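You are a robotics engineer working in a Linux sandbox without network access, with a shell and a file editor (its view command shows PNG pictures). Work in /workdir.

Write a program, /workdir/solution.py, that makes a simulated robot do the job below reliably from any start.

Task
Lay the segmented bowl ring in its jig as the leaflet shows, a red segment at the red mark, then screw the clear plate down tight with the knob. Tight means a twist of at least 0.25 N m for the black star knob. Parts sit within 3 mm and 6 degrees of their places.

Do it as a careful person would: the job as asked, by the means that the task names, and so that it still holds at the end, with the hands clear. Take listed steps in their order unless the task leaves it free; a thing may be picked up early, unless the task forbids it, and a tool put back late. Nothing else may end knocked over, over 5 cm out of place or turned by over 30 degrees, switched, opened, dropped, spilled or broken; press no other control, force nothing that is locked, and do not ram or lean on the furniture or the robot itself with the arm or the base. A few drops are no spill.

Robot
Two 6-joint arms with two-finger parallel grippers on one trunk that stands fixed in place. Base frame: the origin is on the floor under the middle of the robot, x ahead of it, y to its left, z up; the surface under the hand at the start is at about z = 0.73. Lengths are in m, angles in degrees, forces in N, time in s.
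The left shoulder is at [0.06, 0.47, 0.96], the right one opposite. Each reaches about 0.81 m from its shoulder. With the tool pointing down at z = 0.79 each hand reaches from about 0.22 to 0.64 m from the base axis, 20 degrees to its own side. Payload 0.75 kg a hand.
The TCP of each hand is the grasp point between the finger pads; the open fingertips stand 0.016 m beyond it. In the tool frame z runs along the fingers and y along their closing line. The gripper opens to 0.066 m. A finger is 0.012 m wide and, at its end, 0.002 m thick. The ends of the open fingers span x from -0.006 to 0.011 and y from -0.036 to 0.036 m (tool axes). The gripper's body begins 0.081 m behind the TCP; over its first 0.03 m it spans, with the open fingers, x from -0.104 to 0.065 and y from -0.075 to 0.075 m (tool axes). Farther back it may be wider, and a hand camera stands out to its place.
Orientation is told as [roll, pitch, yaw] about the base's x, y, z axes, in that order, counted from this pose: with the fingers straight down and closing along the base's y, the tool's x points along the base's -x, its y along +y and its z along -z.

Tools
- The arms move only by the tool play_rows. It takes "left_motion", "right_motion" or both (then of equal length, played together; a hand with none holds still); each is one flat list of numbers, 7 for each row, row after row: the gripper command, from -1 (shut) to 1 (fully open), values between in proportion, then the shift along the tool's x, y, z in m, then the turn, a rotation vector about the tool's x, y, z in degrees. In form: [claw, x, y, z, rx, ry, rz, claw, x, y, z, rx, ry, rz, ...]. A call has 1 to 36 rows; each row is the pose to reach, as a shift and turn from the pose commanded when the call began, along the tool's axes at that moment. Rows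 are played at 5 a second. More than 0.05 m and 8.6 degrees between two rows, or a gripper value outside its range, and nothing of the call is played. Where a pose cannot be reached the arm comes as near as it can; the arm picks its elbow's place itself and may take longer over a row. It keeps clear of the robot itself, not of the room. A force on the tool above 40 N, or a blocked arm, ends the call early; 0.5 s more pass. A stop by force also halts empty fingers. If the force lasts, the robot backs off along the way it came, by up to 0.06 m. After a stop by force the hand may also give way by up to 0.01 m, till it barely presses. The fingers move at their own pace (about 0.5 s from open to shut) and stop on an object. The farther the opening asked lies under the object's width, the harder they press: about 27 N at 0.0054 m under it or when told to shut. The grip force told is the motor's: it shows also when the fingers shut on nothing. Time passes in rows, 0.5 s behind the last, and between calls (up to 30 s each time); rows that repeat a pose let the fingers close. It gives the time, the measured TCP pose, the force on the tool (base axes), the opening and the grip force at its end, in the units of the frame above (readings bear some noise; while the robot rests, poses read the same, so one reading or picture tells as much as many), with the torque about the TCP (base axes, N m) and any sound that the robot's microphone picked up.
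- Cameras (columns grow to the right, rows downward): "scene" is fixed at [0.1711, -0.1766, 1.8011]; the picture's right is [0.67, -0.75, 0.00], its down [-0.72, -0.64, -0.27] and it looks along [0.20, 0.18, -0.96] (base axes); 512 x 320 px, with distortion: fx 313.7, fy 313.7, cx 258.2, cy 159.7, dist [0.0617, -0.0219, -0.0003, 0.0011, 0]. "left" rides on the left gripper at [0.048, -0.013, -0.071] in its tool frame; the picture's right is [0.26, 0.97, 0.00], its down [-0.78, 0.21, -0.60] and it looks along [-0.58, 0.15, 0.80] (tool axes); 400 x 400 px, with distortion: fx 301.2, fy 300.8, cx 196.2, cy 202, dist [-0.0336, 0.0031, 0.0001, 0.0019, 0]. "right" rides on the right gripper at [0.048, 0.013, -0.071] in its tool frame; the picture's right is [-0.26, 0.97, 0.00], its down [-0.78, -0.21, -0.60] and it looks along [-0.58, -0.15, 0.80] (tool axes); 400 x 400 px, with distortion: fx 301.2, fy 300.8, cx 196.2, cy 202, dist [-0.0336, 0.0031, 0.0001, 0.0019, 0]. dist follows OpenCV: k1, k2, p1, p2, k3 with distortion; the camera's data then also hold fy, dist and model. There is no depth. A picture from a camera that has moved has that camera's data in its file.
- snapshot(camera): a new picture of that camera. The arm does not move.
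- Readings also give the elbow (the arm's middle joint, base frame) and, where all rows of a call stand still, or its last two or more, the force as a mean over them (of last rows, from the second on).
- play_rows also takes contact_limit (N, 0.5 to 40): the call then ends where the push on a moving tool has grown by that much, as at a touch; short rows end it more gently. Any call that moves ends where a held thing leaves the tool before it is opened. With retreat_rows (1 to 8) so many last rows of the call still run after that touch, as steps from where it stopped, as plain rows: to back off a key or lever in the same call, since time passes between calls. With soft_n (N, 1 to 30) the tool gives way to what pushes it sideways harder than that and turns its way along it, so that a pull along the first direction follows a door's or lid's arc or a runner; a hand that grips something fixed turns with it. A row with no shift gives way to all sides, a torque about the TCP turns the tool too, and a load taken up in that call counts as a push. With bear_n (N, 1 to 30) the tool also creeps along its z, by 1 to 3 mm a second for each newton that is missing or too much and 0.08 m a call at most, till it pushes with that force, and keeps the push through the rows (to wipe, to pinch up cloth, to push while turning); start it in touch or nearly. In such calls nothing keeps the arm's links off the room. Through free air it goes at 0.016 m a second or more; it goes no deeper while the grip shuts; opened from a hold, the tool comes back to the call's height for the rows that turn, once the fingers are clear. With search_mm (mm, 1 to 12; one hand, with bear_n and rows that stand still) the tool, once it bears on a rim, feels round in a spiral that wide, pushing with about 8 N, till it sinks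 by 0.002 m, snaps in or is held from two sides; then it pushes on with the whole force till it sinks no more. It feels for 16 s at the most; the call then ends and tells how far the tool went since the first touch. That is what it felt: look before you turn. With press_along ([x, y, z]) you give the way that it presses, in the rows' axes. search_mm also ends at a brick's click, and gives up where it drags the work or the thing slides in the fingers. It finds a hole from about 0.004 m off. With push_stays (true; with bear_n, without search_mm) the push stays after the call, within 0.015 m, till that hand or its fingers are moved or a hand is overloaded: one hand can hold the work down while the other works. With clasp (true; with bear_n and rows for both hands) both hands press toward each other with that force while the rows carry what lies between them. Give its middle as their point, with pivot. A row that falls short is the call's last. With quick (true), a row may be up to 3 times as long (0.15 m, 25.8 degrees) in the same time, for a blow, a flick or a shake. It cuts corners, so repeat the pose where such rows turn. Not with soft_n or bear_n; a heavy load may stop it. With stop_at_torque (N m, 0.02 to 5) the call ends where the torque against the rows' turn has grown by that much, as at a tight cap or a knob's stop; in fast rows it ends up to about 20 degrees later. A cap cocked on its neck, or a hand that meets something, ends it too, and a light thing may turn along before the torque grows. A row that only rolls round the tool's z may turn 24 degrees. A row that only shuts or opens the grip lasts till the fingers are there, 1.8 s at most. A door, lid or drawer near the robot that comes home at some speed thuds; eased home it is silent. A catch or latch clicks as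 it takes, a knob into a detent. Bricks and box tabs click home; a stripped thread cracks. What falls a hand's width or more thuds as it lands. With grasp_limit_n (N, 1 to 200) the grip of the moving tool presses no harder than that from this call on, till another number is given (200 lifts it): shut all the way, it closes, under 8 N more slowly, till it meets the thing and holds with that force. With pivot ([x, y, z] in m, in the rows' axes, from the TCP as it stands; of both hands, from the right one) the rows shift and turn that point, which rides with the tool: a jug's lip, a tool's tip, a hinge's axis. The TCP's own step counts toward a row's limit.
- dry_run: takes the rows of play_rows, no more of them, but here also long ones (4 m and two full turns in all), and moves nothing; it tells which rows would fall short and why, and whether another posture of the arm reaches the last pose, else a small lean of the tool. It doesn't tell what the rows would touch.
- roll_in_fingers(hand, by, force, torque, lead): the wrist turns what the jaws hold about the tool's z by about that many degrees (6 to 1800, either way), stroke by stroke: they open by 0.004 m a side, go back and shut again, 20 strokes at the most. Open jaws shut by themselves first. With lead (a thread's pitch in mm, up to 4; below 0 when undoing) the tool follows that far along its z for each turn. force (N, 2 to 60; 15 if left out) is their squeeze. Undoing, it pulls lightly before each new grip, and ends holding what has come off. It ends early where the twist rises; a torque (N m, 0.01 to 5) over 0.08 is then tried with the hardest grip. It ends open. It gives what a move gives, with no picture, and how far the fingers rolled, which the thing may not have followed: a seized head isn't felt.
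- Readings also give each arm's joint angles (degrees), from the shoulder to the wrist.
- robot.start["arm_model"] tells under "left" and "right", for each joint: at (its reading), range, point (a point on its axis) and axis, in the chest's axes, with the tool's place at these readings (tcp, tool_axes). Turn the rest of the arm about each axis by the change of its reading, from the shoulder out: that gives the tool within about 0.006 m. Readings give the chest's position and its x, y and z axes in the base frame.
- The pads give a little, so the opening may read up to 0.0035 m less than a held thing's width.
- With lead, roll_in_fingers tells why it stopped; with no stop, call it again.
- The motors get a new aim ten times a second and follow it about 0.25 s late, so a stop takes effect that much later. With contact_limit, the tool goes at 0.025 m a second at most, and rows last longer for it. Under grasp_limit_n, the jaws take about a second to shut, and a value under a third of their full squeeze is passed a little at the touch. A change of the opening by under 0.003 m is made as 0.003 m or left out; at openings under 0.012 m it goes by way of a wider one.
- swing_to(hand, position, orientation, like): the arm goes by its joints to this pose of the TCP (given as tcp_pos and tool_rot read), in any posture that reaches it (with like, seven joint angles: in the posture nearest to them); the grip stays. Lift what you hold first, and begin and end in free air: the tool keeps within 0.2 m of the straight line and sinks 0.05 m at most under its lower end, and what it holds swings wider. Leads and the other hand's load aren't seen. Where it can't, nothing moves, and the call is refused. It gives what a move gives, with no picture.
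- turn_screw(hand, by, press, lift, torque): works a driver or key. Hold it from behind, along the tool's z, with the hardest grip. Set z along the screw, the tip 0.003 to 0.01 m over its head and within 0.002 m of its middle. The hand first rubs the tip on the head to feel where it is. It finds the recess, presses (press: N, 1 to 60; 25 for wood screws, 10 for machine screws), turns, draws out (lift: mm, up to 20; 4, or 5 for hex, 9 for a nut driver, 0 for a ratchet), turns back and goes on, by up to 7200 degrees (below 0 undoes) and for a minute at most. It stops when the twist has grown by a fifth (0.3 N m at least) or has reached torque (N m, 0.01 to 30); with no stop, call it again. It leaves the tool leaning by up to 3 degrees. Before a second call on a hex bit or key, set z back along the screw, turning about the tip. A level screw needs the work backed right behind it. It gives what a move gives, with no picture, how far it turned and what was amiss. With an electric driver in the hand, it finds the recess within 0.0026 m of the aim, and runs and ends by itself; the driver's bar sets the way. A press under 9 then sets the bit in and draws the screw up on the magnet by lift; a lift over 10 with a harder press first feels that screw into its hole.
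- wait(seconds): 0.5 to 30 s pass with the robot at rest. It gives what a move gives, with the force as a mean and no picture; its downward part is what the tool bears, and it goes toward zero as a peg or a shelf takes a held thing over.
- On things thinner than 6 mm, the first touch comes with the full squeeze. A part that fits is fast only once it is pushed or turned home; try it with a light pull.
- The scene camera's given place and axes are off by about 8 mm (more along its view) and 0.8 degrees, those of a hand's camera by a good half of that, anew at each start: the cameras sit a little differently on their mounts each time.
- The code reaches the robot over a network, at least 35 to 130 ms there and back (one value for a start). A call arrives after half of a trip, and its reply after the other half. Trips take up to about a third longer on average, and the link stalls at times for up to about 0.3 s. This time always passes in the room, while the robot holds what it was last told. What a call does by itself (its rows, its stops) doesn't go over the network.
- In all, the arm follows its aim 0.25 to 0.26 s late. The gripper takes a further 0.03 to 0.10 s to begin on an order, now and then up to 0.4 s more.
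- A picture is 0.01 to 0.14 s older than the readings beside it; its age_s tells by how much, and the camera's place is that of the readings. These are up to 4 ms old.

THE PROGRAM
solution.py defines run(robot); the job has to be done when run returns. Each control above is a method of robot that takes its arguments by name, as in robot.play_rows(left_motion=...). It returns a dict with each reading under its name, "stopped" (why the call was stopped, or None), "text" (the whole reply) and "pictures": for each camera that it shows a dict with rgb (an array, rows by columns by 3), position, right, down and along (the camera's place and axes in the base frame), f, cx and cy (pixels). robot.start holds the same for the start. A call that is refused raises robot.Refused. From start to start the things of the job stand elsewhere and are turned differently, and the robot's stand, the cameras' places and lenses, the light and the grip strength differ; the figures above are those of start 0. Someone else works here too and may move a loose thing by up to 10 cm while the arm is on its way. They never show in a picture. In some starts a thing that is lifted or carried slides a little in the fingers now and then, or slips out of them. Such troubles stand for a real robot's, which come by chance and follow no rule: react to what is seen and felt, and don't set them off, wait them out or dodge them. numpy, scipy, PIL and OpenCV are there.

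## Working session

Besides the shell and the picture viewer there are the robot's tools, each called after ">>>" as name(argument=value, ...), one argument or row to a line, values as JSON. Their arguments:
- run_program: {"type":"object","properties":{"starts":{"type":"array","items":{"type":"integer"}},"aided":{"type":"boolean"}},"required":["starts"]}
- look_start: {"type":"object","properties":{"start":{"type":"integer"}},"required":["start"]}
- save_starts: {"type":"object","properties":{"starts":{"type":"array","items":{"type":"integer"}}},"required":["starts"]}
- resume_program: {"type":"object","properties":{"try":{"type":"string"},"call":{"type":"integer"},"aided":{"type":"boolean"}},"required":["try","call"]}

Start 0 reads:
t: 0.0
left_tcp_pos: [0.3717, 0.2516, 0.9926]
left_tool_rot: [0.3, 0.6, -0.1]
left_contact_force: [0.7, -0.7, -0.7]
left_wrist_torque: [0.0, -0.01, 0.02]
left_grip_width: 0.0659
left_gripper_force: 0.1
left_joint angles: [35.0, 5.7, 0.0, 95.9, 0.1, 79.1, 34.8]
left_elbow: [0.1331, 0.4188, 1.253]
right_tcp_pos: [0.3388, -0.1034, 1.0503]
right_tool_rot: [-0.5, 0.2, 0.0]
right_contact_force: [0.0, 0.2, -0.1]
right_wrist_torque: [-0.01, 0.0, 0.02]
right_grip_width: 0.0659
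right_gripper_force: 0.1
right_joint angles: [52.8, 21.2, 0.0, 62.7, -0.1, 96.6, 52.7]
right_elbow: [0.1589, -0.3389, 1.2179]
chest position: [-0.0, -0.0, 0.9598]
chest axes: [[1.0, -0.0002, 0.0], [0.0002, 1.0, 0.0], [0.0, 0.0, 1.0]]
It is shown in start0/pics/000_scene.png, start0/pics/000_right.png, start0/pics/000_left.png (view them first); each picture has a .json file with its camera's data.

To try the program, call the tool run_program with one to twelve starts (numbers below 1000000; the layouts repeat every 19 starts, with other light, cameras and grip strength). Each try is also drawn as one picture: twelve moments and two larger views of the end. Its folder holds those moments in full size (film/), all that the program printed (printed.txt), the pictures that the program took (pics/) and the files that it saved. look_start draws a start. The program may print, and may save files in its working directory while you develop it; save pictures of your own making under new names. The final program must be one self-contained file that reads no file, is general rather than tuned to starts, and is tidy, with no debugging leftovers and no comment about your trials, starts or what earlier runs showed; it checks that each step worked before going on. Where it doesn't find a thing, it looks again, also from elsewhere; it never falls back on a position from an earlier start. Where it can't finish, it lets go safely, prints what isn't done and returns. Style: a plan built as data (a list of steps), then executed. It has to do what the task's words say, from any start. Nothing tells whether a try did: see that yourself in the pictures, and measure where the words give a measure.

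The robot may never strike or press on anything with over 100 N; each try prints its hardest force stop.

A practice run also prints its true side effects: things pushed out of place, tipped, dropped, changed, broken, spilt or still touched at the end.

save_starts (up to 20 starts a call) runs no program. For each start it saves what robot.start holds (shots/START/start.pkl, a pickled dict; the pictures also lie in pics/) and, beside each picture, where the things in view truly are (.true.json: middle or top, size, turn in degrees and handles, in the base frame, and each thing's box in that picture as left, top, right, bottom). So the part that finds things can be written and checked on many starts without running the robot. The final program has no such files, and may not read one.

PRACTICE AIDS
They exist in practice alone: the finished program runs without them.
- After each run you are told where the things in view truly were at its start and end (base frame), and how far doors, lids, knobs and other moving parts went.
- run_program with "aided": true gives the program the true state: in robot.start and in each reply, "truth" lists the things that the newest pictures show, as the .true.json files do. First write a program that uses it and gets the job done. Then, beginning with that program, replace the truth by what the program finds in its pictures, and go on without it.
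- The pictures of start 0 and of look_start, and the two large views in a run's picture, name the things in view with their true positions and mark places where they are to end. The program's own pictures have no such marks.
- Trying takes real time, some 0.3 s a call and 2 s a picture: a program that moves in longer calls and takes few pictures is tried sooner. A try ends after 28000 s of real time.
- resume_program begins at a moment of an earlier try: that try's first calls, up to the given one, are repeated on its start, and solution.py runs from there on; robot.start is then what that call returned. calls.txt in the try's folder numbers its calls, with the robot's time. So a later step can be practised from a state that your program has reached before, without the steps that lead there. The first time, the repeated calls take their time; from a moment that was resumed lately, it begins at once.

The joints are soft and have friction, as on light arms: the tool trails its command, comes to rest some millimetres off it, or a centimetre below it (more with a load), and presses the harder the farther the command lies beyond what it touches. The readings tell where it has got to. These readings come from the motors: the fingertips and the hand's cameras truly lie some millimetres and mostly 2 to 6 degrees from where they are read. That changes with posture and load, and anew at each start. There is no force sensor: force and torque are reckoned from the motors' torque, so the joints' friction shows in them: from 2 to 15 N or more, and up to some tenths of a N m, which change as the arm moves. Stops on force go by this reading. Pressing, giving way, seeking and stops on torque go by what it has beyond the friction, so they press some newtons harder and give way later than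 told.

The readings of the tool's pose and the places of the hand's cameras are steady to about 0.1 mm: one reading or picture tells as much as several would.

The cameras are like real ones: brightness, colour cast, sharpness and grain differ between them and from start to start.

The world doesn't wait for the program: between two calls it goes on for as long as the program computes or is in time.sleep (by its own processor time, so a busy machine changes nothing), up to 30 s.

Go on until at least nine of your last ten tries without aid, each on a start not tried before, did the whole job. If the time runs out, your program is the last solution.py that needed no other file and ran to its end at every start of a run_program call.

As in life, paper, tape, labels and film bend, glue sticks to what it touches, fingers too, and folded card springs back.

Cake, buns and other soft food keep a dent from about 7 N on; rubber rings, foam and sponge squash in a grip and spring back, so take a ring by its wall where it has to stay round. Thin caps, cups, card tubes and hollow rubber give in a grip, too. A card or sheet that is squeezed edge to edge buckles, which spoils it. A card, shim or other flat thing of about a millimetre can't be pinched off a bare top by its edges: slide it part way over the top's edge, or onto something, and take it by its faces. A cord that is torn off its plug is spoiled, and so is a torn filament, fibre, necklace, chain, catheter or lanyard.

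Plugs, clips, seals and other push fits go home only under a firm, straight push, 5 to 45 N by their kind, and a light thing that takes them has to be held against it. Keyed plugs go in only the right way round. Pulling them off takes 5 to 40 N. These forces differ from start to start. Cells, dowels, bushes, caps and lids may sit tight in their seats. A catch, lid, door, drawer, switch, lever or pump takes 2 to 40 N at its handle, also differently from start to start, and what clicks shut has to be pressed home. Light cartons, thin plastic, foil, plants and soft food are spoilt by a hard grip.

```bash
cd /workdir; ls -laR . | head -50; cat start0/pics/*.json; nproc; python3 -c "import cv2, scipy, numpy; print(cv2.__version__, scipy.__version__, numpy.__version__)"
```

```text
.:
total 16
drwxr-xr-x  4 agent agent 4096 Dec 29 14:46 .
drwxr-xr-x 22 root  root  4096 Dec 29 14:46 ..
drwxr-xr-x  2 agent agent 4096 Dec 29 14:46 pics
drwxr-xr-x  3 agent agent 4096 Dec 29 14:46 start0

./pics:
total 8
drwxr-xr-x 2 agent agent 4096 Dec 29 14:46 .
drwxr-xr-x 4 agent agent 4096 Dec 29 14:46 ..

./start0:
total 12
drwxr-xr-x 3 agent agent 4096 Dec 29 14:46 .
drwxr-xr-x 4 agent agent 4096 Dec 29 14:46 ..
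drwxr-xr-x 2 agent agent 4096 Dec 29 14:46 pics

./start0/pics:
total 736
drwxr-xr-x 2 agent agent   4096 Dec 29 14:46 .
drwxr-xr-x 3 agent agent   4096 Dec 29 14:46 ..
-rw-r--r-- 1 agent agent    276 Jan  1  1970 000_left.json
-rw-r--r-- 1 agent agent 210751 Jan  1  1970 000_left.png
-rw-r--r-- 1 agent agent    277 Jan  1  1970 000_right.json
-rw-r--r-- 1 agent agent 264005 Jan  1  1970 000_right.png
-rw-r--r-- 1 agent agent    278 Jan  1  1970 000_scene.json
-rw-r--r-- 1 agent agent 253949 Jan  1  1970 000_scene.png
{"position": [0.3238, 0.2392, 1.0645], "right": [-0.2549, 0.9669, 0.0065], "down": [0.7821, 0.2021, 0.5895], "along": [0.5686, 0.1553, -0.8078], "f": 301.2, "cx": 196.2, "cy": 202.0, "fy": 300.8, "dist": [-0.0336, 0.0031, 0.0001, 0.0019, 0], "model": "radial", "age_s": 0.048}{"position": [0.2909, -0.09, 1.1215], "right": [0.2553, 0.9668, -0.0099], "down": [0.7783, -0.1994, 0.5954], "along": [0.5736, -0.1598, -0.8034], "f": 301.2, "cx": 196.2, "cy": 202.0, "fy": 300.8, "dist": [-0.0336, 0.0031, 0.0001, 0.0019, 0], "model": "radial", "age_s": 0.034}{"position": [0.1711, -0.1766, 1.8011], "right": [0.6662, -0.7458, 0.0], "down": [-0.7186, -0.6419, -0.2675], "along": [0.1995, 0.1782, -0.9636], "f": 313.7, "cx": 258.2, "cy": 159.7, "fy": 313.7, "dist": [0.0617, -0.0219, -0.0003, 0.0011, 0], "model": "radial", "age_s": 0.078}2
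4.12.0 1.16.1 2.3.5
```

View /workdir/start0/pics/000_scene.png

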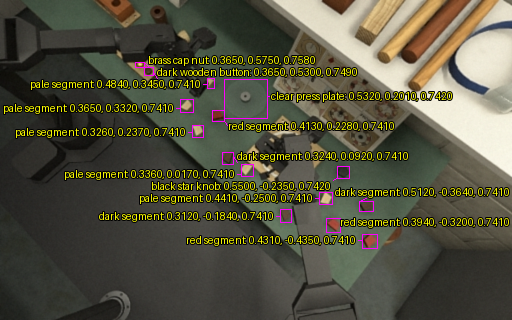

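View /workdir/start0/pics/000_right.png

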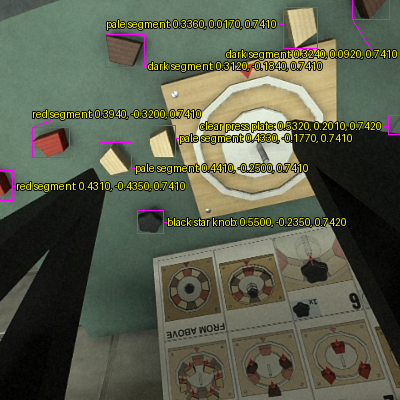

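View /workdir/start0/pics/000_left.png

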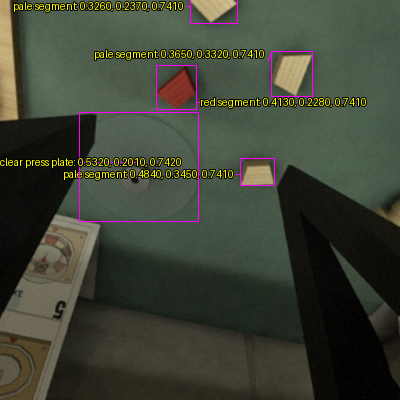

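>>> save_starts(
  starts=[0,1,2,3,4,5,6,7,8,9,10,11,12,13,14,15,16,17,18],
)

```text
shots/0: start.pkl, pics/000_scene.true.json, pics/000_right.true.json, pics/000_left.true.json
shots/1: start.pkl, pics/000_scene.true.json, pics/000_right.true.json, pics/000_left.true.json
shots/2: start.pkl, pics/000_scene.true.json, pics/000_right.true.json, pics/000_left.true.json
shots/3: start.pkl, pics/000_scene.true.json, pics/000_right.true.json, pics/000_left.true.json
shots/4: start.pkl, pics/000_scene.true.json, pics/000_right.true.json, pics/000_left.true.json
shots/5: start.pkl, pics/000_scene.true.json, pics/000_right.true.json, pics/000_left.true.json
shots/6: start.pkl, pics/000_scene.true.json, pics/000_right.true.json, pics/000_left.true.json
shots/7: start.pkl, pics/000_scene.true.json, pics/000_right.true.json, pics/000_left.true.json
shots/8: start.pkl, pics/000_scene.true.json, pics/000_right.true.json, pics/000_left.true.json
shots/9: start.pkl, pics/000_scene.true.json, pics/000_right.true.json, pics/000_left.true.json
shots/10: start.pkl, pics/000_scene.true.json, pics/000_right.true.json, pics/000_left.true.json
shots/11: start.pkl, pics/000_scene.true.json, pics/000_right.true.json, pics/000_left.true.json
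shots/12: start.pkl, pics/000_scene.true.json, pics/000_right.true.json, pics/000_left.true.json
shots/13: start.pkl, pics/000_scene.true.json, pics/000_right.true.json, pics/000_left.true.json
shots/14: start.pkl, pics/000_scene.true.json, pics/000_right.true.json, pics/000_left.true.json
shots/15: start.pkl, pics/000_scene.true.json, pics/000_right.true.json, pics/000_left.true.json
shots/16: start.pkl, pics/000_scene.true.json, pics/000_right.true.json, pics/000_left.true.json
shots/17: start.pkl, pics/000_scene.true.json, pics/000_right.true.json, pics/000_left.true.json
shots/18: start.pkl, pics/000_scene.true.json, pics/000_right.true.json, pics/000_left.true.json
```

>>> look_start(
  start=1,
)

```text
t: 0.0
left_tcp_pos: [0.3213, 0.1492, 1.0497]
left_tool_rot: [0.5, 0.4, 0.0]
left_contact_force: [-0.2, 0.3, -0.3]
left_wrist_torque: [0.01, -0.01, -0.02]
left_grip_width: 0.066
left_gripper_force: 0.0
left_joint angles: [50.8, 11.1, 0.0, 77.7, 0.1, 91.9, 50.7]
left_elbow: [0.133, 0.3802, 1.243]
right_tcp_pos: [0.2774, -0.0848, 1.089]
right_tool_rot: [-0.6, 0.4, 0.0]
right_contact_force: [-0.4, -0.2, -0.3]
right_wrist_torque: [0.01, 0.01, -0.04]
right_grip_width: 0.066
right_gripper_force: 0.0
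right_joint angles: [60.6, 18.5, 0.0, 59.3, 0.1, 102.9, 60.5]
right_elbow: [0.135, -0.3379, 1.2261]
chest position: [0.0, 0.0, 0.9597]
chest axes: [[1.0, -0.0002, 0.0], [0.0002, 1.0, 0.0], [0.0, 0.0, 1.0]]
pictures: runs/002_start1/pics/000_scene.png, runs/002_start1/pics/000_right.png, runs/002_start1/pics/000_left.png
```

```bash
cd /workdir; ls shots/0 shots/0/pics; cat shots/0/pics/000_scene.true.json; echo; cat shots/0/pics/000_right.true.json; python3 -c "
import pickle
d=pickle.load(open('shots/0/start.pkl','rb'))
for k,v in d.items():
    if k=='pictures':
        for c,p in v.items(): print(c,{a:(b.shape if hasattr(b,'shape') else b) for a,b in p.items()})
    else: print(k,':',v)
"
```

```text
shots/0:
pics
start.pkl

shots/0/pics:
000_left.json
000_left.png
000_left.true.json
000_right.json
000_right.png
000_right.true.json
000_scene.json
000_scene.png
000_scene.true.json
{"time_s": 0.0, "things": [{"name": "red segment", "centre": [0.413, 0.228, 0.741], "size": [0.04, 0.026, 0.022], "yaw": -36.0, "tilt": 0, "foot_top_z": [0.73, 0.752], "box": [212, 110, 224, 121]}, {"name": "pale segment", "centre": [0.433, -0.177, 0.741], "size": [0.04, 0.026, 0.022], "yaw": 179.0, "tilt": 0, "foot_top_z": [0.73, 0.752]}, {"name": "dark segment", "centre": [0.324, 0.092, 0.741], "size": [0.04, 0.026, 0.022], "yaw": 24.0, "tilt": 0, "foot_top_z": [0.73, 0.752], "box": [222, 152, 233, 164]}, {"name": "pale segment", "centre": [0.441, -0.25, 0.741], "size": [0.04, 0.026, 0.022], "yaw": -165.0, "tilt": 0, "foot_top_z": [0.73, 0.752], "box": [319, 192, 332, 204]}, {"name": "red segment", "centre": [0.431, -0.435, 0.741], "size": [0.04, 0.026, 0.022], "yaw": -10.0, "tilt": 0, "foot_top_z": [0.73, 0.752], "box": [362, 234, 377, 248]}, {"name": "pale segment", "centre": [0.365, 0.332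, 0.741], "size": [0.04, 0.026, 0.022], "yaw": -177.0, "tilt": 0, "foot_top_z": [0.73, 0.752], "box": [180, 99, 193, 112]}, {"name": "dark segment", "centre": [0.312, -0.184, 0.741], "size": [0.04, 0.026, 0.022], "yaw": -118.0, "tilt": 0, "foot_top_z": [0.73, 0.752], "box": [280, 209, 291, 222]}, {"name": "pale segment", "centre": [0.326, 0.237, 0.741], "size": [0.04, 0.026, 0.022], "yaw": -116.0, "tilt": 0, "foot_top_z": [0.73, 0.752], "box": [192, 125, 203, 137]}, {"name": "red segment", "centre": [0.394, -0.32, 0.741], "size": [0.04, 0.026, 0.022], "yaw": -87.0, "tilt": 0, "foot_top_z": [0.73, 0.752], "box": [326, 218, 340, 232]}, {"name": "pale segment", "centre": [0.484, 0.345, 0.741], "size": [0.04, 0.026, 0.022], "yaw": 109.0, "tilt": 0, "foot_top_z": [0.73, 0.752], "box": [207, 78, 214, 88]}, {"name": "dark segment", "centre": [0.512, -0.364, 0.741], "size": [0.04, 0.026, 0.022], "yaw": 144.0, "tilt": 0, "foot_top_z": [0.73, 0.752], "box": [359, 201, 373, 211]}, {"name": "pale segment", "centre": [0.336, 0.017, 0.741], "size": [0.04, 0.026, 0.022], "yaw": 8.0, "tilt": 0, "foot_top_z": [0.73, 0.752], "box": [241, 164, 253, 176]}, {"name": "clear press plate", "centre": [0.532, 0.201, 0.742], "size": [0.153, 0.153, 0.024], "yaw": -93.0, "tilt": 0, "foot_top_z": [0.73, 0.754], "box": [224, 79, 267, 118]}, {"name": "black star knob", "centre": [0.55, -0.235, 0.742], "size": [0.04, 0.039, 0.024], "yaw": -43.0, "tilt": 0, "foot_top_z": [0.73, 0.754], "box": [337, 166, 349, 178]}, {"name": "dark wooden button", "centre": [0.365, 0.53, 0.749], "size": [0.027, 0.027, 0.025], "yaw": -90.0, "tilt": 0, "foot_top_z": [0.737, 0.762], "box": [144, 67, 153, 75]}, {"name": "brass cap nut", "centre": [0.365, 0.575, 0.758], "size": [0.029, 0.029, 0.016], "yaw": -90.0, "tilt": 0, "foot_top_z":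 [0.75, 0.766], "box": [135, 62, 144, 67]}]}
{"time_s": 0.0, "things": [{"name": "red segment", "centre": [0.413, 0.228, 0.741], "size": [0.04, 0.026, 0.022], "yaw": -36.0, "tilt": 0, "foot_top_z": [0.73, 0.752]}, {"name": "pale segment", "centre": [0.433, -0.177, 0.741], "size": [0.04, 0.026, 0.022], "yaw": 179.0, "tilt": 0, "foot_top_z": [0.73, 0.752], "box": [149, 125, 175, 157]}, {"name": "dark segment", "centre": [0.324, 0.092, 0.741], "size": [0.04, 0.026, 0.022], "yaw": 24.0, "tilt": 0, "foot_top_z": [0.73, 0.752], "box": [352, -4, 389, 19]}, {"name": "pale segment", "centre": [0.441, -0.25, 0.741], "size": [0.04, 0.026, 0.022], "yaw": -165.0, "tilt": 0, "foot_top_z": [0.73, 0.752], "box": [99, 142, 131, 175]}, {"name": "red segment", "centre": [0.431, -0.435, 0.741], "size": [0.04, 0.026, 0.022], "yaw": -10.0, "tilt": 0, "foot_top_z": [0.73, 0.752], "box": [-10, 170, 12, 200]}, {"name": "pale segment", "centre": [0.365, 0.332, 0.741], "size": [0.04, 0.026, 0.022], "yaw": -177.0, "tilt": 0, "foot_top_z": [0.73, 0.752]}, {"name": "dark segment", "centre": [0.312, -0.184, 0.741], "size": [0.04, 0.026, 0.022], "yaw": -118.0, "tilt": 0, "foot_top_z": [0.73, 0.752], "box": [105, 34, 144, 67]}, {"name": "pale segment", "centre": [0.326, 0.237, 0.741], "size": [0.04, 0.026, 0.022], "yaw": -116.0, "tilt": 0, "foot_top_z": [0.73, 0.752]}, {"name": "red segment", "centre": [0.394, -0.32, 0.741], "size": [0.04, 0.026, 0.022], "yaw": -87.0, "tilt": 0, "foot_top_z": [0.73, 0.752], "box": [32, 127, 69, 157]}, {"name": "pale segment", "centre": [0.484, 0.345, 0.741], "size": [0.04, 0.026, 0.022], "yaw": 109.0, "tilt": 0, "foot_top_z": [0.73, 0.752]}, {"name": "dark segment", "centre": [0.512, -0.364, 0.741], "size": [0.04, 0.026, 0.022], "yaw": 144.0, "tilt": 0, "foot_top_z": [0.73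, 0.752]}, {"name": "pale segment", "centre": [0.336, 0.017, 0.741], "size": [0.04, 0.026, 0.022], "yaw": 8.0, "tilt": 0, "foot_top_z": [0.73, 0.752], "box": [283, 7, 317, 48]}, {"name": "clear press plate", "centre": [0.532, 0.201, 0.742], "size": [0.153, 0.153, 0.024], "yaw": -93.0, "tilt": 0, "foot_top_z": [0.73, 0.754], "box": [388, 115, 404, 134]}, {"name": "black star knob", "centre": [0.55, -0.235, 0.742], "size": [0.04, 0.039, 0.024], "yaw": -43.0, "tilt": 0, "foot_top_z": [0.73, 0.754], "box": [137, 210, 163, 233]}, {"name": "dark wooden button", "centre": [0.365, 0.53, 0.749], "size": [0.027, 0.027, 0.025], "yaw": -90.0, "tilt": 0, "foot_top_z": [0.737, 0.762]}, {"name": "brass cap nut", "centre": [0.365, 0.575, 0.758], "size": [0.029, 0.029, 0.016], "yaw": -90.0, "tilt": 0, "foot_top_z": [0.75, 0.766]}]}stopped : None
text : t: 0.0
left_tcp_pos: [0.3717, 0.2516, 0.9926]
left_tool_rot: [0.3, 0.6, -0.1]
left_contact_force: [0.7, -0.7, -0.7]
left_wrist_torque: [0.0, -0.01, 0.02]
left_grip_width: 0.0659
left_gripper_force: 0.1
left_joint angles: [35.0, 5.7, 0.0, 95.9, 0.1, 79.1, 34.8]
left_elbow: [0.1331, 0.4188, 1.253]
right_tcp_pos: [0.3388, -0.1034, 1.0503]
right_tool_rot: [-0.5, 0.2, 0.0]
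right_contact_force: [0.0, 0.2, -0.1]
right_wrist_torque: [-0.01, 0.0, 0.02]
right_grip_width: 0.0659
right_gripper_force: 0.1
right_joint angles: [52.8, 21.2, 0.0, 62.7, -0.1, 96.6, 52.7]
right_elbow: [0.1589, -0.3389, 1.2179]
chest position: [-0.0, -0.0, 0.9598]
chest axes: [[1.0, -0.0002, 0.0], [0.0002, 1.0, 0.0], [0.0, 0.0, 1.0]]
t : 0.0
left_tcp_pos : [0.3717, 0.2516, 0.9926]
left_tool_rot : [0.3, 0.6, -0.1]
left_contact_force : [0.7, -0.7, -0.7]
left_wrist_torque : [0.0, -0.01, 0.02]
left_grip_width : 0.0659
left_gripper_force : 0.1
left_joint angles : [35.0, 5.7, 0.0, 95.9, 0.1, 79.1, 34.8]
left_elbow : [0.1331, 0.4188, 1.253]
right_tcp_pos : [0.3388, -0.1034, 1.0503]
right_tool_rot : [-0.5, 0.2, 0.0]
right_contact_force : [0.0, 0.2, -0.1]
right_wrist_torque : [-0.01, 0.0, 0.02]
right_grip_width : 0.0659
right_gripper_force : 0.1
right_joint angles : [52.8, 21.2, 0.0, 62.7, -0.1, 96.6, 52.7]
right_elbow : [0.1589, -0.3389, 1.2179]
chest position : [-0.0, -0.0, 0.9598]
chest axes : [[1.0, -0.0002, 0.0], [0.0002, 1.0, 0.0], [0.0, 0.0, 1.0]]
scene {'position': (3,), 'right': (3,), 'down': (3,), 'along': (3,), 'f': 313.7, 'cx': 258.2, 'cy': 159.7, 'fy': 313.7, 'dist': (5,), 'model': 'radial', 'age_s': 0.078, 'rgb': (320, 512, 3)}
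right {'position': (3,), 'right': (3,), 'down': (3,), 'along': (3,), 'f': 301.2, 'cx': 196.2, 'cy': 202.0, 'fy': 300.8, 'dist': (5,), 'model': 'radial', 'age_s': 0.034, 'rgb': (400, 400, 3)}
left {'position': (3,), 'right': (3,), 'down': (3,), 'along': (3,), 'f': 301.2, 'cx': 196.2, 'cy': 202.0, 'fy': 300.8, 'dist': (5,), 'model': 'radial', 'age_s': 0.048, 'rgb': (400, 400, 3)}
arm_model : {'left': {'at': [34.97, 5.69, 0.0, 95.89, 0.1, 79.09, 34.82], 'range': [[-175.0, 175.0], [-104.0, 70.0], [0.0, 0.0], [2.0, 178.0], [-175.0, 175.0], [-105.0, 126.0], [-175.0, 175.0]], 'point': [[0.06, 0.47, -0.048], [0.06, 0.47, 0.0], [0.06, 0.47, 0.0], [0.1329, 0.419, 0.2926], [0.2935, 0.3067, 0.2525], [0.3737, 0.2505, 0.2324], [0.3726, 0.2511, 0.1277]], 'axis': [[0.0, 0.0, -1.0], [0.5732, 0.8194, 0.0], [0.0, 0.0, 0.0], [0.5732, 0.8194, 0.0], [-0.8027, 0.5615, 0.2007], [0.5729, 0.8196, -0.0018], [0.0107, -0.0053, 0.9999]], 'slides': [False, False, False, False, False, False, False], 'tcp': [0.3717, 0.2516, 0.0327], 'tool_axes': [[-1.0, 0.0015, 0.0099], [0.0016, 1.0, 0.0053], [-0.0099, 0.0053, -0.9999]]}, 'right': {'at': [52.82, 21.21, 0.0, 62.73, -0.08, 96.59, 52.74], 'range': [[-175.0, 175.0], [-104.0, 70.0], [0.0, 0.0], [2.0, 178.0], [-175.0, 175.0], [-105.0, 126.0], [-175.0, 175.0]], 'point': [[0.06, -0.47, -0.0481], [0.06, -0.47, 0.0], [0.06, -0.47, 0.0], [0.1591, -0.3393, 0.2581], [0.2793, -0.1809, 0.2793], [0.3394, -0.1016, 0.2898], [0.339, -0.1025, 0.1851]], 'axis': [[0.0, 0.0, 1.0], [-0.7967, 0.6044, 0.0], [0.0, 0.0, 0.0], [-0.7967, 0.6044, 0.0], [0.601, 0.7923, 0.1056], [-0.7966, 0.6045, -0.0015], [-0.0044, -0.0083, -1.0]], 'slides': [False, False, False, False, False, False, False], 'tcp': [0.3386, -0.1033, 0.0901], 'tool_axes': [[-1.0, -0.0004, 0.0036], [-0.0004, 1.0, -0.0083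], [-0.0036, -0.0083, -1.0]]}}
```

View /workdir/runs/002_start1/pics/000_scene.png

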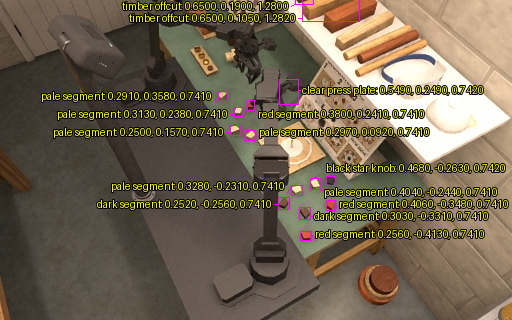

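View /workdir/runs/002_start1/pics/000_right.png

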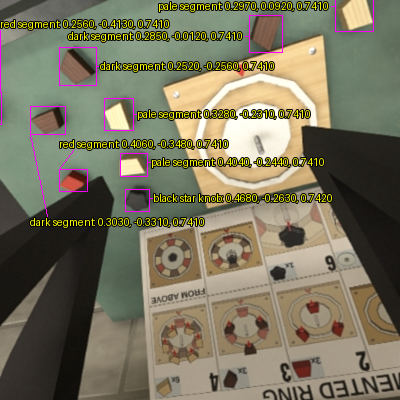

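View /workdir/runs/002_start1/pics/000_left.png

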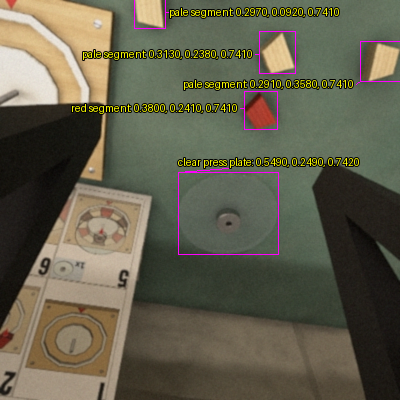

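```bash
cd /workdir; mkdir -p dev; cat > dev/mont.py <<'E'
import pickle,cv2,numpy as np
for cam,cols in (('scene',3),('right',4),('left',4)):
    ims=[]
    for s in range(19):
        d=pickle.load(open(f'shots/{s}/start.pkl','rb'))
        im=d['pictures'][cam]['rgb'][:,:,::-1].copy()
        cv2.putText(im,str(s),(5,20),0,0.7,(0,255,255),2)
        ims.append(im)
    n=cols*3
    for k in range(0,19,n):
        sub=ims[k:k+n]
        while len(sub)%cols: sub.append(np.zeros_like(ims[0]))
        cv2.imwrite(f'dev/m_{cam}_{k}.png',np.vstack([np.hstack(sub[i:i+cols]) for i in range(0,len(sub),cols)]))
E
python3 dev/mont.py; ls dev
```

```text
m_left_0.png
m_left_12.png
m_right_0.png
m_right_12.png
m_scene_0.png
m_scene_18.png
m_scene_9.png
mont.py
```

View /workdir/dev/m_scene_0.png

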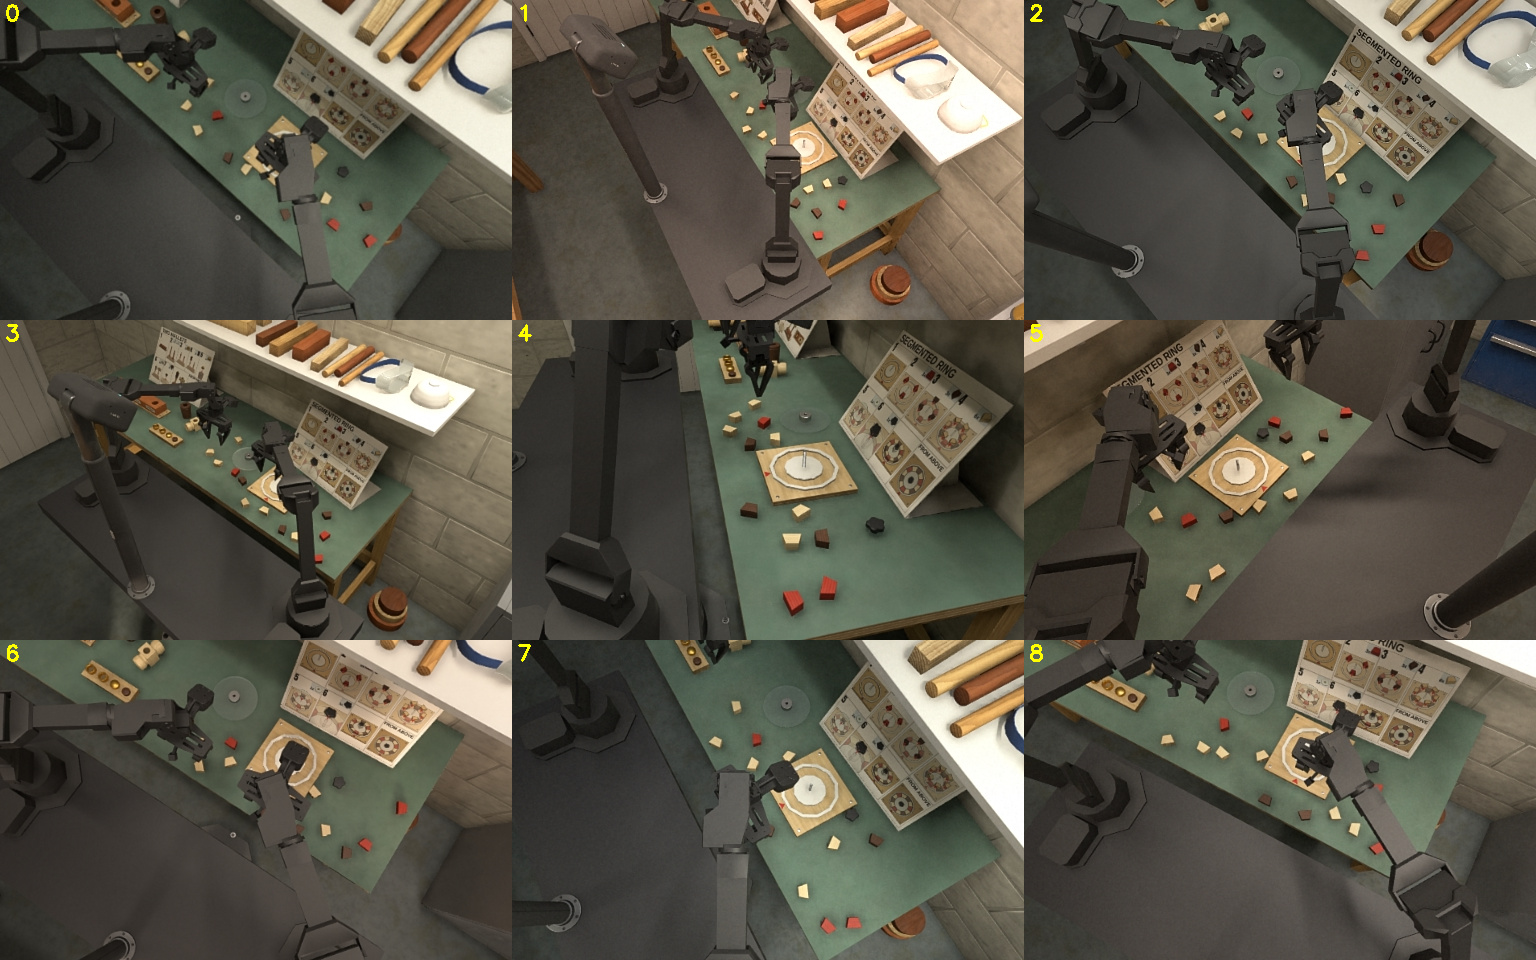

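View /workdir/dev/m_right_0.png

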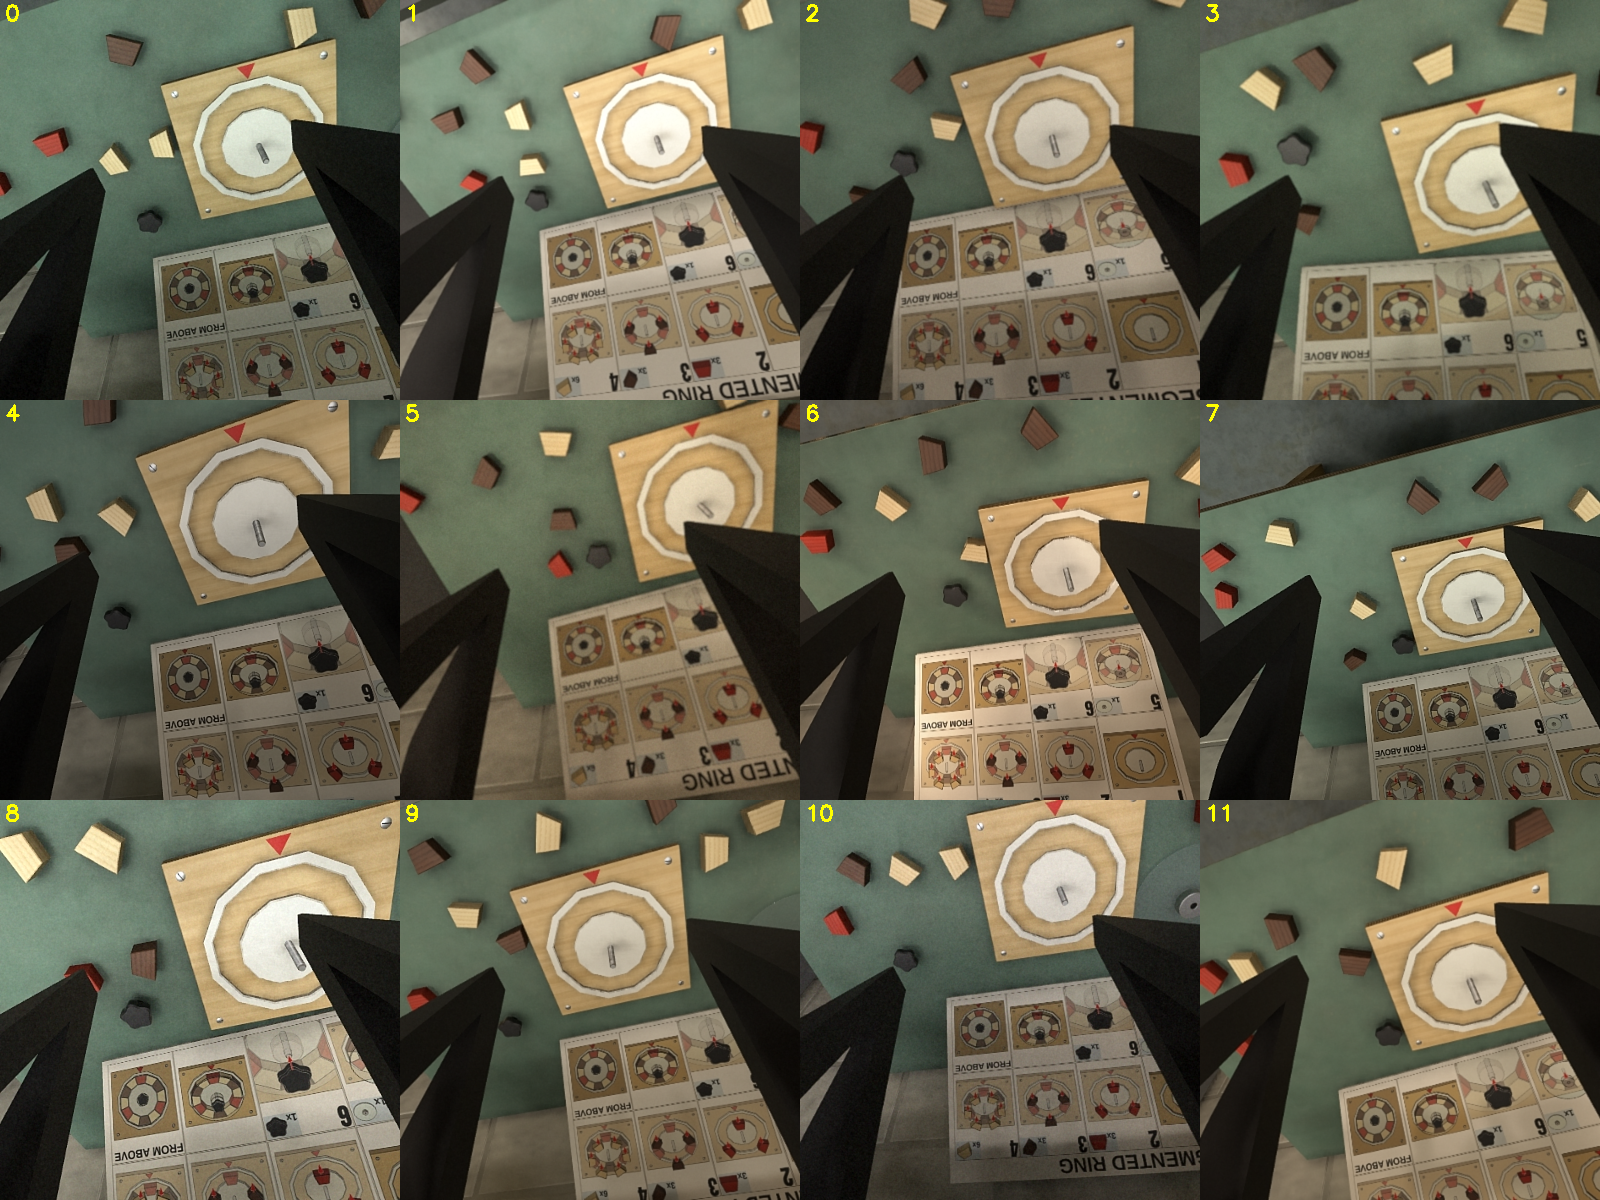

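```bash
cd /workdir; cat > dev/lay.py <<'E'
import json,pickle,numpy as np,cv2
import matplotlib
E
python3 -c "import matplotlib; print(matplotlib.__version__)"; python3 -c "import torch" ; python3 -c "import sklearn"; python3 -c "import mujoco"; pip list 2>/dev/null | head -50
python3 - <<'E'
import json,pickle,numpy as np
for s in range(19):
    d=pickle.load(open(f'shots/{s}/start.pkl','rb'))
    T={}
    for c in ('scene','left','right'):
        for t in json.load(open(f'shots/{s}/pics/000_{c}.true.json'))['things']:
            T[(t['name'],tuple(t['centre']))]=t
    print(s,'L',d['left_tcp_pos'],'R',d['right_tcp_pos'],'chest',d['chest position'],'cam',d['pictures']['scene']['position'],d['pictures']['scene']['f'],d['pictures']['left']['f'],d['pictures']['right']['f'])
    seg=np.array([t['centre'] for t in T.values() if 'segment' in t['name']])
    print('   n',len(seg),[sum(k in t['name'] for t in T.values()) for k in ('red s','dark s','pale s')],'x',seg[:,0].min(),seg[:,0].max(),'y',seg[:,1].min(),seg[:,1].max(),'z',set(seg[:,2]), [(t['name'][:10],t['centre']) for t in T.values() if 'plate' in t['name'] or 'knob' in t['name']], set(tuple(t['size']) for t in T.values() if 'segment' in t['name']))
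E
```

```text
0 L [0.3717, 0.2516, 0.9926] R [0.3388, -0.1034, 1.0503] chest [-0.0, -0.0, 0.9598] cam [ 0.1711 -0.1766  1.8011] 313.7 301.2 301.2
   n 12 [3, 3, 6] x 0.312 0.512 y -0.435 0.345 z {np.float64(0.741)} [('clear pres', [0.532, 0.201, 0.742]), ('black star', [0.55, -0.235, 0.742])] {(0.04, 0.026, 0.022)}
1 L [0.3213, 0.1492, 1.0497] R [0.2774, -0.0848, 1.089] chest [0.0, 0.0, 0.9597] cam [-0.1908 -0.8603  2.237 ] 423.4 301.2 301.2
   n 12 [3, 3, 6] x 0.25 0.406 y -0.413 0.358 z {np.float64(0.741)} [('clear pres', [0.549, 0.249, 0.742]), ('black star', [0.468, -0.263, 0.742])] {(0.04, 0.026, 0.022)}
2 L [0.2782, 0.0835, 1.0675] R [0.3294, -0.13, 1.0496] chest [-0.0003, -0.0001, 0.9601] cam [-0.0031 -0.4051  2.0578] 423.4 301.2 301.2
   n 12 [3, 3, 6] x 0.288 0.502 y -0.441 0.301 z {np.float64(0.741)} [('clear pres', [0.543, 0.186, 0.742]), ('black star', [0.457, -0.308, 0.742])] {(0.04, 0.026, 0.022)}
3 L [0.3135, 0.1656, 1.0512] R [0.346, -0.0738, 1.0024] chest [-0.0001, 0.0, 0.9599] cam [-0.5001 -0.7801  2.0535] 423.4 301.2 301.2
   n 12 [3, 3, 6] x 0.319 0.625 y -0.338 0.395 z {np.float64(0.741)} [('clear pres', [0.567, 0.237, 0.742]), ('black star', [0.416, -0.209, 0.742])] {(0.04, 0.026, 0.022)}
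4 L [0.3241, 0.1431, 1.0355] R [0.3445, -0.0806, 1.0083] chest [-0.0001, -0.0001, 0.9599] cam [ 0.2144 -0.7947  1.3505] 384.6 301.2 301.2
   n 12 [3, 3, 6] x 0.303 0.435 y -0.415 0.314 z {np.float64(0.741)} [('clear pres', [0.543, 0.198, 0.742]), ('black star', [0.558, -0.276, 0.742])] {(0.04, 0.026, 0.022)}
5 L [0.3786, 0.1778, 1.0087] R [0.311, -0.1694, 1.0916] chest [0.0, -0.0, 0.9599] cam [-0.0608  0.3462  1.5836] 351.3 301.2 301.2
   n 12 [3, 3, 6] x 0.245 0.492 y -0.449 0.277 z {np.float64(0.741)} [('clear pres', [0.634, 0.223, 0.742]), ('black star', [0.455, -0.208, 0.742])] {(0.04, 0.026, 0.022)}
6 L [0.3366, 0.1101, 0.9999] R [0.3201, -0.1516, 1.0524] chest [0.0, 0.0002, 0.96] cam [ 0.2078 -0.1938  1.8151] 342.9 301.2 301.2
   n 12 [3, 3, 6] x 0.335 0.572 y -0.477 0.255 z {np.float64(0.741)} [('clear pres', [0.599, 0.173, 0.742]), ('black star', [0.537, -0.271, 0.742])] {(0.04, 0.026, 0.022)}
7 L [0.4037, 0.3346, 1.0744] R [0.2846, -0.0583, 1.0611] chest [0.0, -0.0001, 0.96] cam [ 0.2541 -0.2552  1.7589] 350.1 301.2 301.2
   n 12 [3, 3, 6] x 0.339 0.604 y -0.381 0.368 z {np.float64(0.741)} [('clear pres', [0.601, 0.293, 0.742]), ('black star', [0.584, -0.126, 0.742])] {(0.04, 0.026, 0.022)}
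8 L [0.3581, 0.3143, 1.0602] R [0.3524, -0.0283, 0.9685] chest [-0.0001, 0.0, 0.96] cam [ 0.1009 -0.0514  1.7425] 345.9 301.2 301.2
   n 12 [3, 3, 6] x 0.276 0.459 y -0.253 0.463 z {np.float64(0.741)} [('clear pres', [0.568, 0.318, 0.742]), ('black star', [0.517, -0.137, 0.742])] {(0.04, 0.026, 0.022)}
9 L [0.3414, 0.0939, 1.0065] R [0.3211, -0.1493, 1.048] chest [0.0001, -0.0001, 0.9601] cam [ 0.1435 -0.2183  1.7997] 301.7 301.2 301.2
   n 12 [3, 3, 6] x 0.276 0.478 y -0.508 0.285 z {np.float64(0.741)} [('clear pres', [0.537, 0.1, 0.742]), ('black star', [0.569, -0.346, 0.742])] {(0.04, 0.026, 0.022)}
10 L [0.3292, 0.1314, 1.0409] R [0.3117, -0.1677, 1.0939] chest [0.0, 0.0001, 0.96] cam [0.0239 0.0096 2.0931] 423.4 301.2 301.2
   n 12 [3, 3, 6] x 0.221 0.411 y -0.455 0.242 z {np.float64(0.741)} [('clear pres', [0.468, 0.083, 0.742]), ('black star', [0.489, -0.349, 0.742])] {(0.04, 0.026, 0.022)}
11 L [0.3188, 0.155, 1.0553] R [0.3391, -0.1011, 1.0057] chest [-0.0, 0.0001, 0.9601] cam [ 0.0856 -0.3552  2.0727] 423.4 301.2 301.2
   n 12 [3, 3, 6] x 0.355 0.575 y -0.395 0.308 z {np.float64(0.741)} [('clear pres', [0.621, 0.281, 0.742]), ('black star', [0.574, -0.179, 0.742])] {(0.04, 0.026, 0.022)}
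12 L [0.3417, 0.0938, 0.9907] R [0.3068, -0.1776, 1.0934] chest [-0.0002, 0.0002, 0.9601] cam [-0.1003 -0.034   2.0702] 423.4 301.2 301.2
   n 12 [3, 3, 6] x 0.228 0.443 y -0.497 0.22 z {np.float64(0.741)} [('clear pres', [0.535, 0.145, 0.742]), ('black star', [0.408, -0.232, 0.742])] {(0.04, 0.026, 0.022)}
13 L [0.4087, 0.3212, 1.0584] R [0.3446, -0.0795, 0.995] chest [-0.0001, 0.0002, 0.9599] cam [ 0.0263 -0.0317  2.1178] 423.4 301.2 301.2
   n 12 [3, 3, 6] x 0.336 0.54 y -0.358 0.439 z {np.float64(0.741)} [('clear pres', [0.61, 0.294, 0.742]), ('black star', [0.553, -0.199, 0.742])] {(0.04, 0.026, 0.022)}
14 L [0.3642, 0.2691, 1.0675] R [0.3494, -0.0575, 0.9942] chest [0.0001, -0.0, 0.96] cam [0.2382 0.0103 1.823 ] 350.4 301.2 301.2
   n 12 [3, 3, 6] x 0.342 0.518 y -0.335 0.448 z {np.float64(0.741)} [('clear pres', [0.564, 0.194, 0.742]), ('black star', [0.534, -0.186, 0.742])] {(0.04, 0.026, 0.022)}
15 L [0.2829, 0.0652, 1.0613] R [0.3182, -0.1553, 1.0606] chest [-0.0001, 0.0001, 0.9601] cam [ 0.1052 -0.8685  1.379 ] 351.6 301.2 301.2
   n 12 [3, 3, 6] x 0.358 0.564 y -0.525 0.229 z {np.float64(0.741)} [('clear pres', [0.58, 0.091, 0.742]), ('black star', [0.464, -0.283, 0.742])] {(0.04, 0.026, 0.022)}
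16 L [0.3395, 0.1019, 1.0324] R [0.3506, -0.2275, 1.0771] chest [0.0, 0.0001, 0.9602] cam [ 0.0071 -0.4831  2.0681] 423.4 301.2 301.2
   n 12 [3, 3, 6] x 0.28 0.476 y -0.538 0.224 z {np.float64(0.741)} [('clear pres', [0.532, 0.118, 0.742]), ('black star', [0.542, -0.291, 0.742])] {(0.04, 0.026, 0.022)}
17 L [0.3115, 0.1694, 1.0855] R [0.3483, -0.0622, 0.9909] chest [-0.0002, -0.0001, 0.96] cam [0.3082 0.7733 1.4533] 406.1 301.2 301.2
   n 12 [3, 3, 6] x 0.291 0.588 y -0.351 0.365 z {np.float64(0.741)} [('clear pres', [0.632, 0.286, 0.742]), ('black star', [0.458, -0.127, 0.742])] {(0.04, 0.026, 0.022)}
18 L [0.3148, 0.1634, 1.0809] R [0.3262, -0.138, 0.9993] chest [0.0002, -0.0001, 0.9602] cam [ 0.1019 -0.3965  2.1382] 423.4 301.2 301.2
   n 12 [3, 3, 6] x 0.337 0.64 y -0.468 0.32 z {np.float64(0.741)} [('clear pres', [0.595, 0.117, 0.742]), ('black star', [0.629, -0.355, 0.742])] {(0.04, 0.026, 0.022)}Traceback (most recent call last):
  File "<string>", line 1, in <module>
    import matplotlib; print(matplotlib.__version__)
    ^^^^^^^^^^^^^^^^^
ModuleNotFoundError: No module named 'matplotlib'
Traceback (most recent call last):
  File "<string>", line 1, in <module>
    import torch
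ModuleNotFoundError: No module named 'torch'
Traceback (most recent call last):
  File "<string>", line 1, in <module>
    import sklearn
ModuleNotFoundError: No module named 'sklearn'
```

```bash
cd /workdir; python3 - <<'E'
import pickle,cv2,numpy as np
d=pickle.load(open('shots/8/start.pkl','rb'))
a=d['pictures']['right']['rgb'][::-1,::-1,::-1]
d=pickle.load(open('shots/6/start.pkl','rb'))
b=d['pictures']['right']['rgb'][::-1,::-1,::-1]
cv2.imwrite('dev/a.png',np.hstack([cv2.resize(a[:,:320],None,fx=2.8,fy=2.8,interpolation=cv2.INTER_CUBIC),cv2.resize(b[:,:320],None,fx=2.8,fy=2.8,interpolation=cv2.INTER_CUBIC)]))
E
```

```text
(no output)
```

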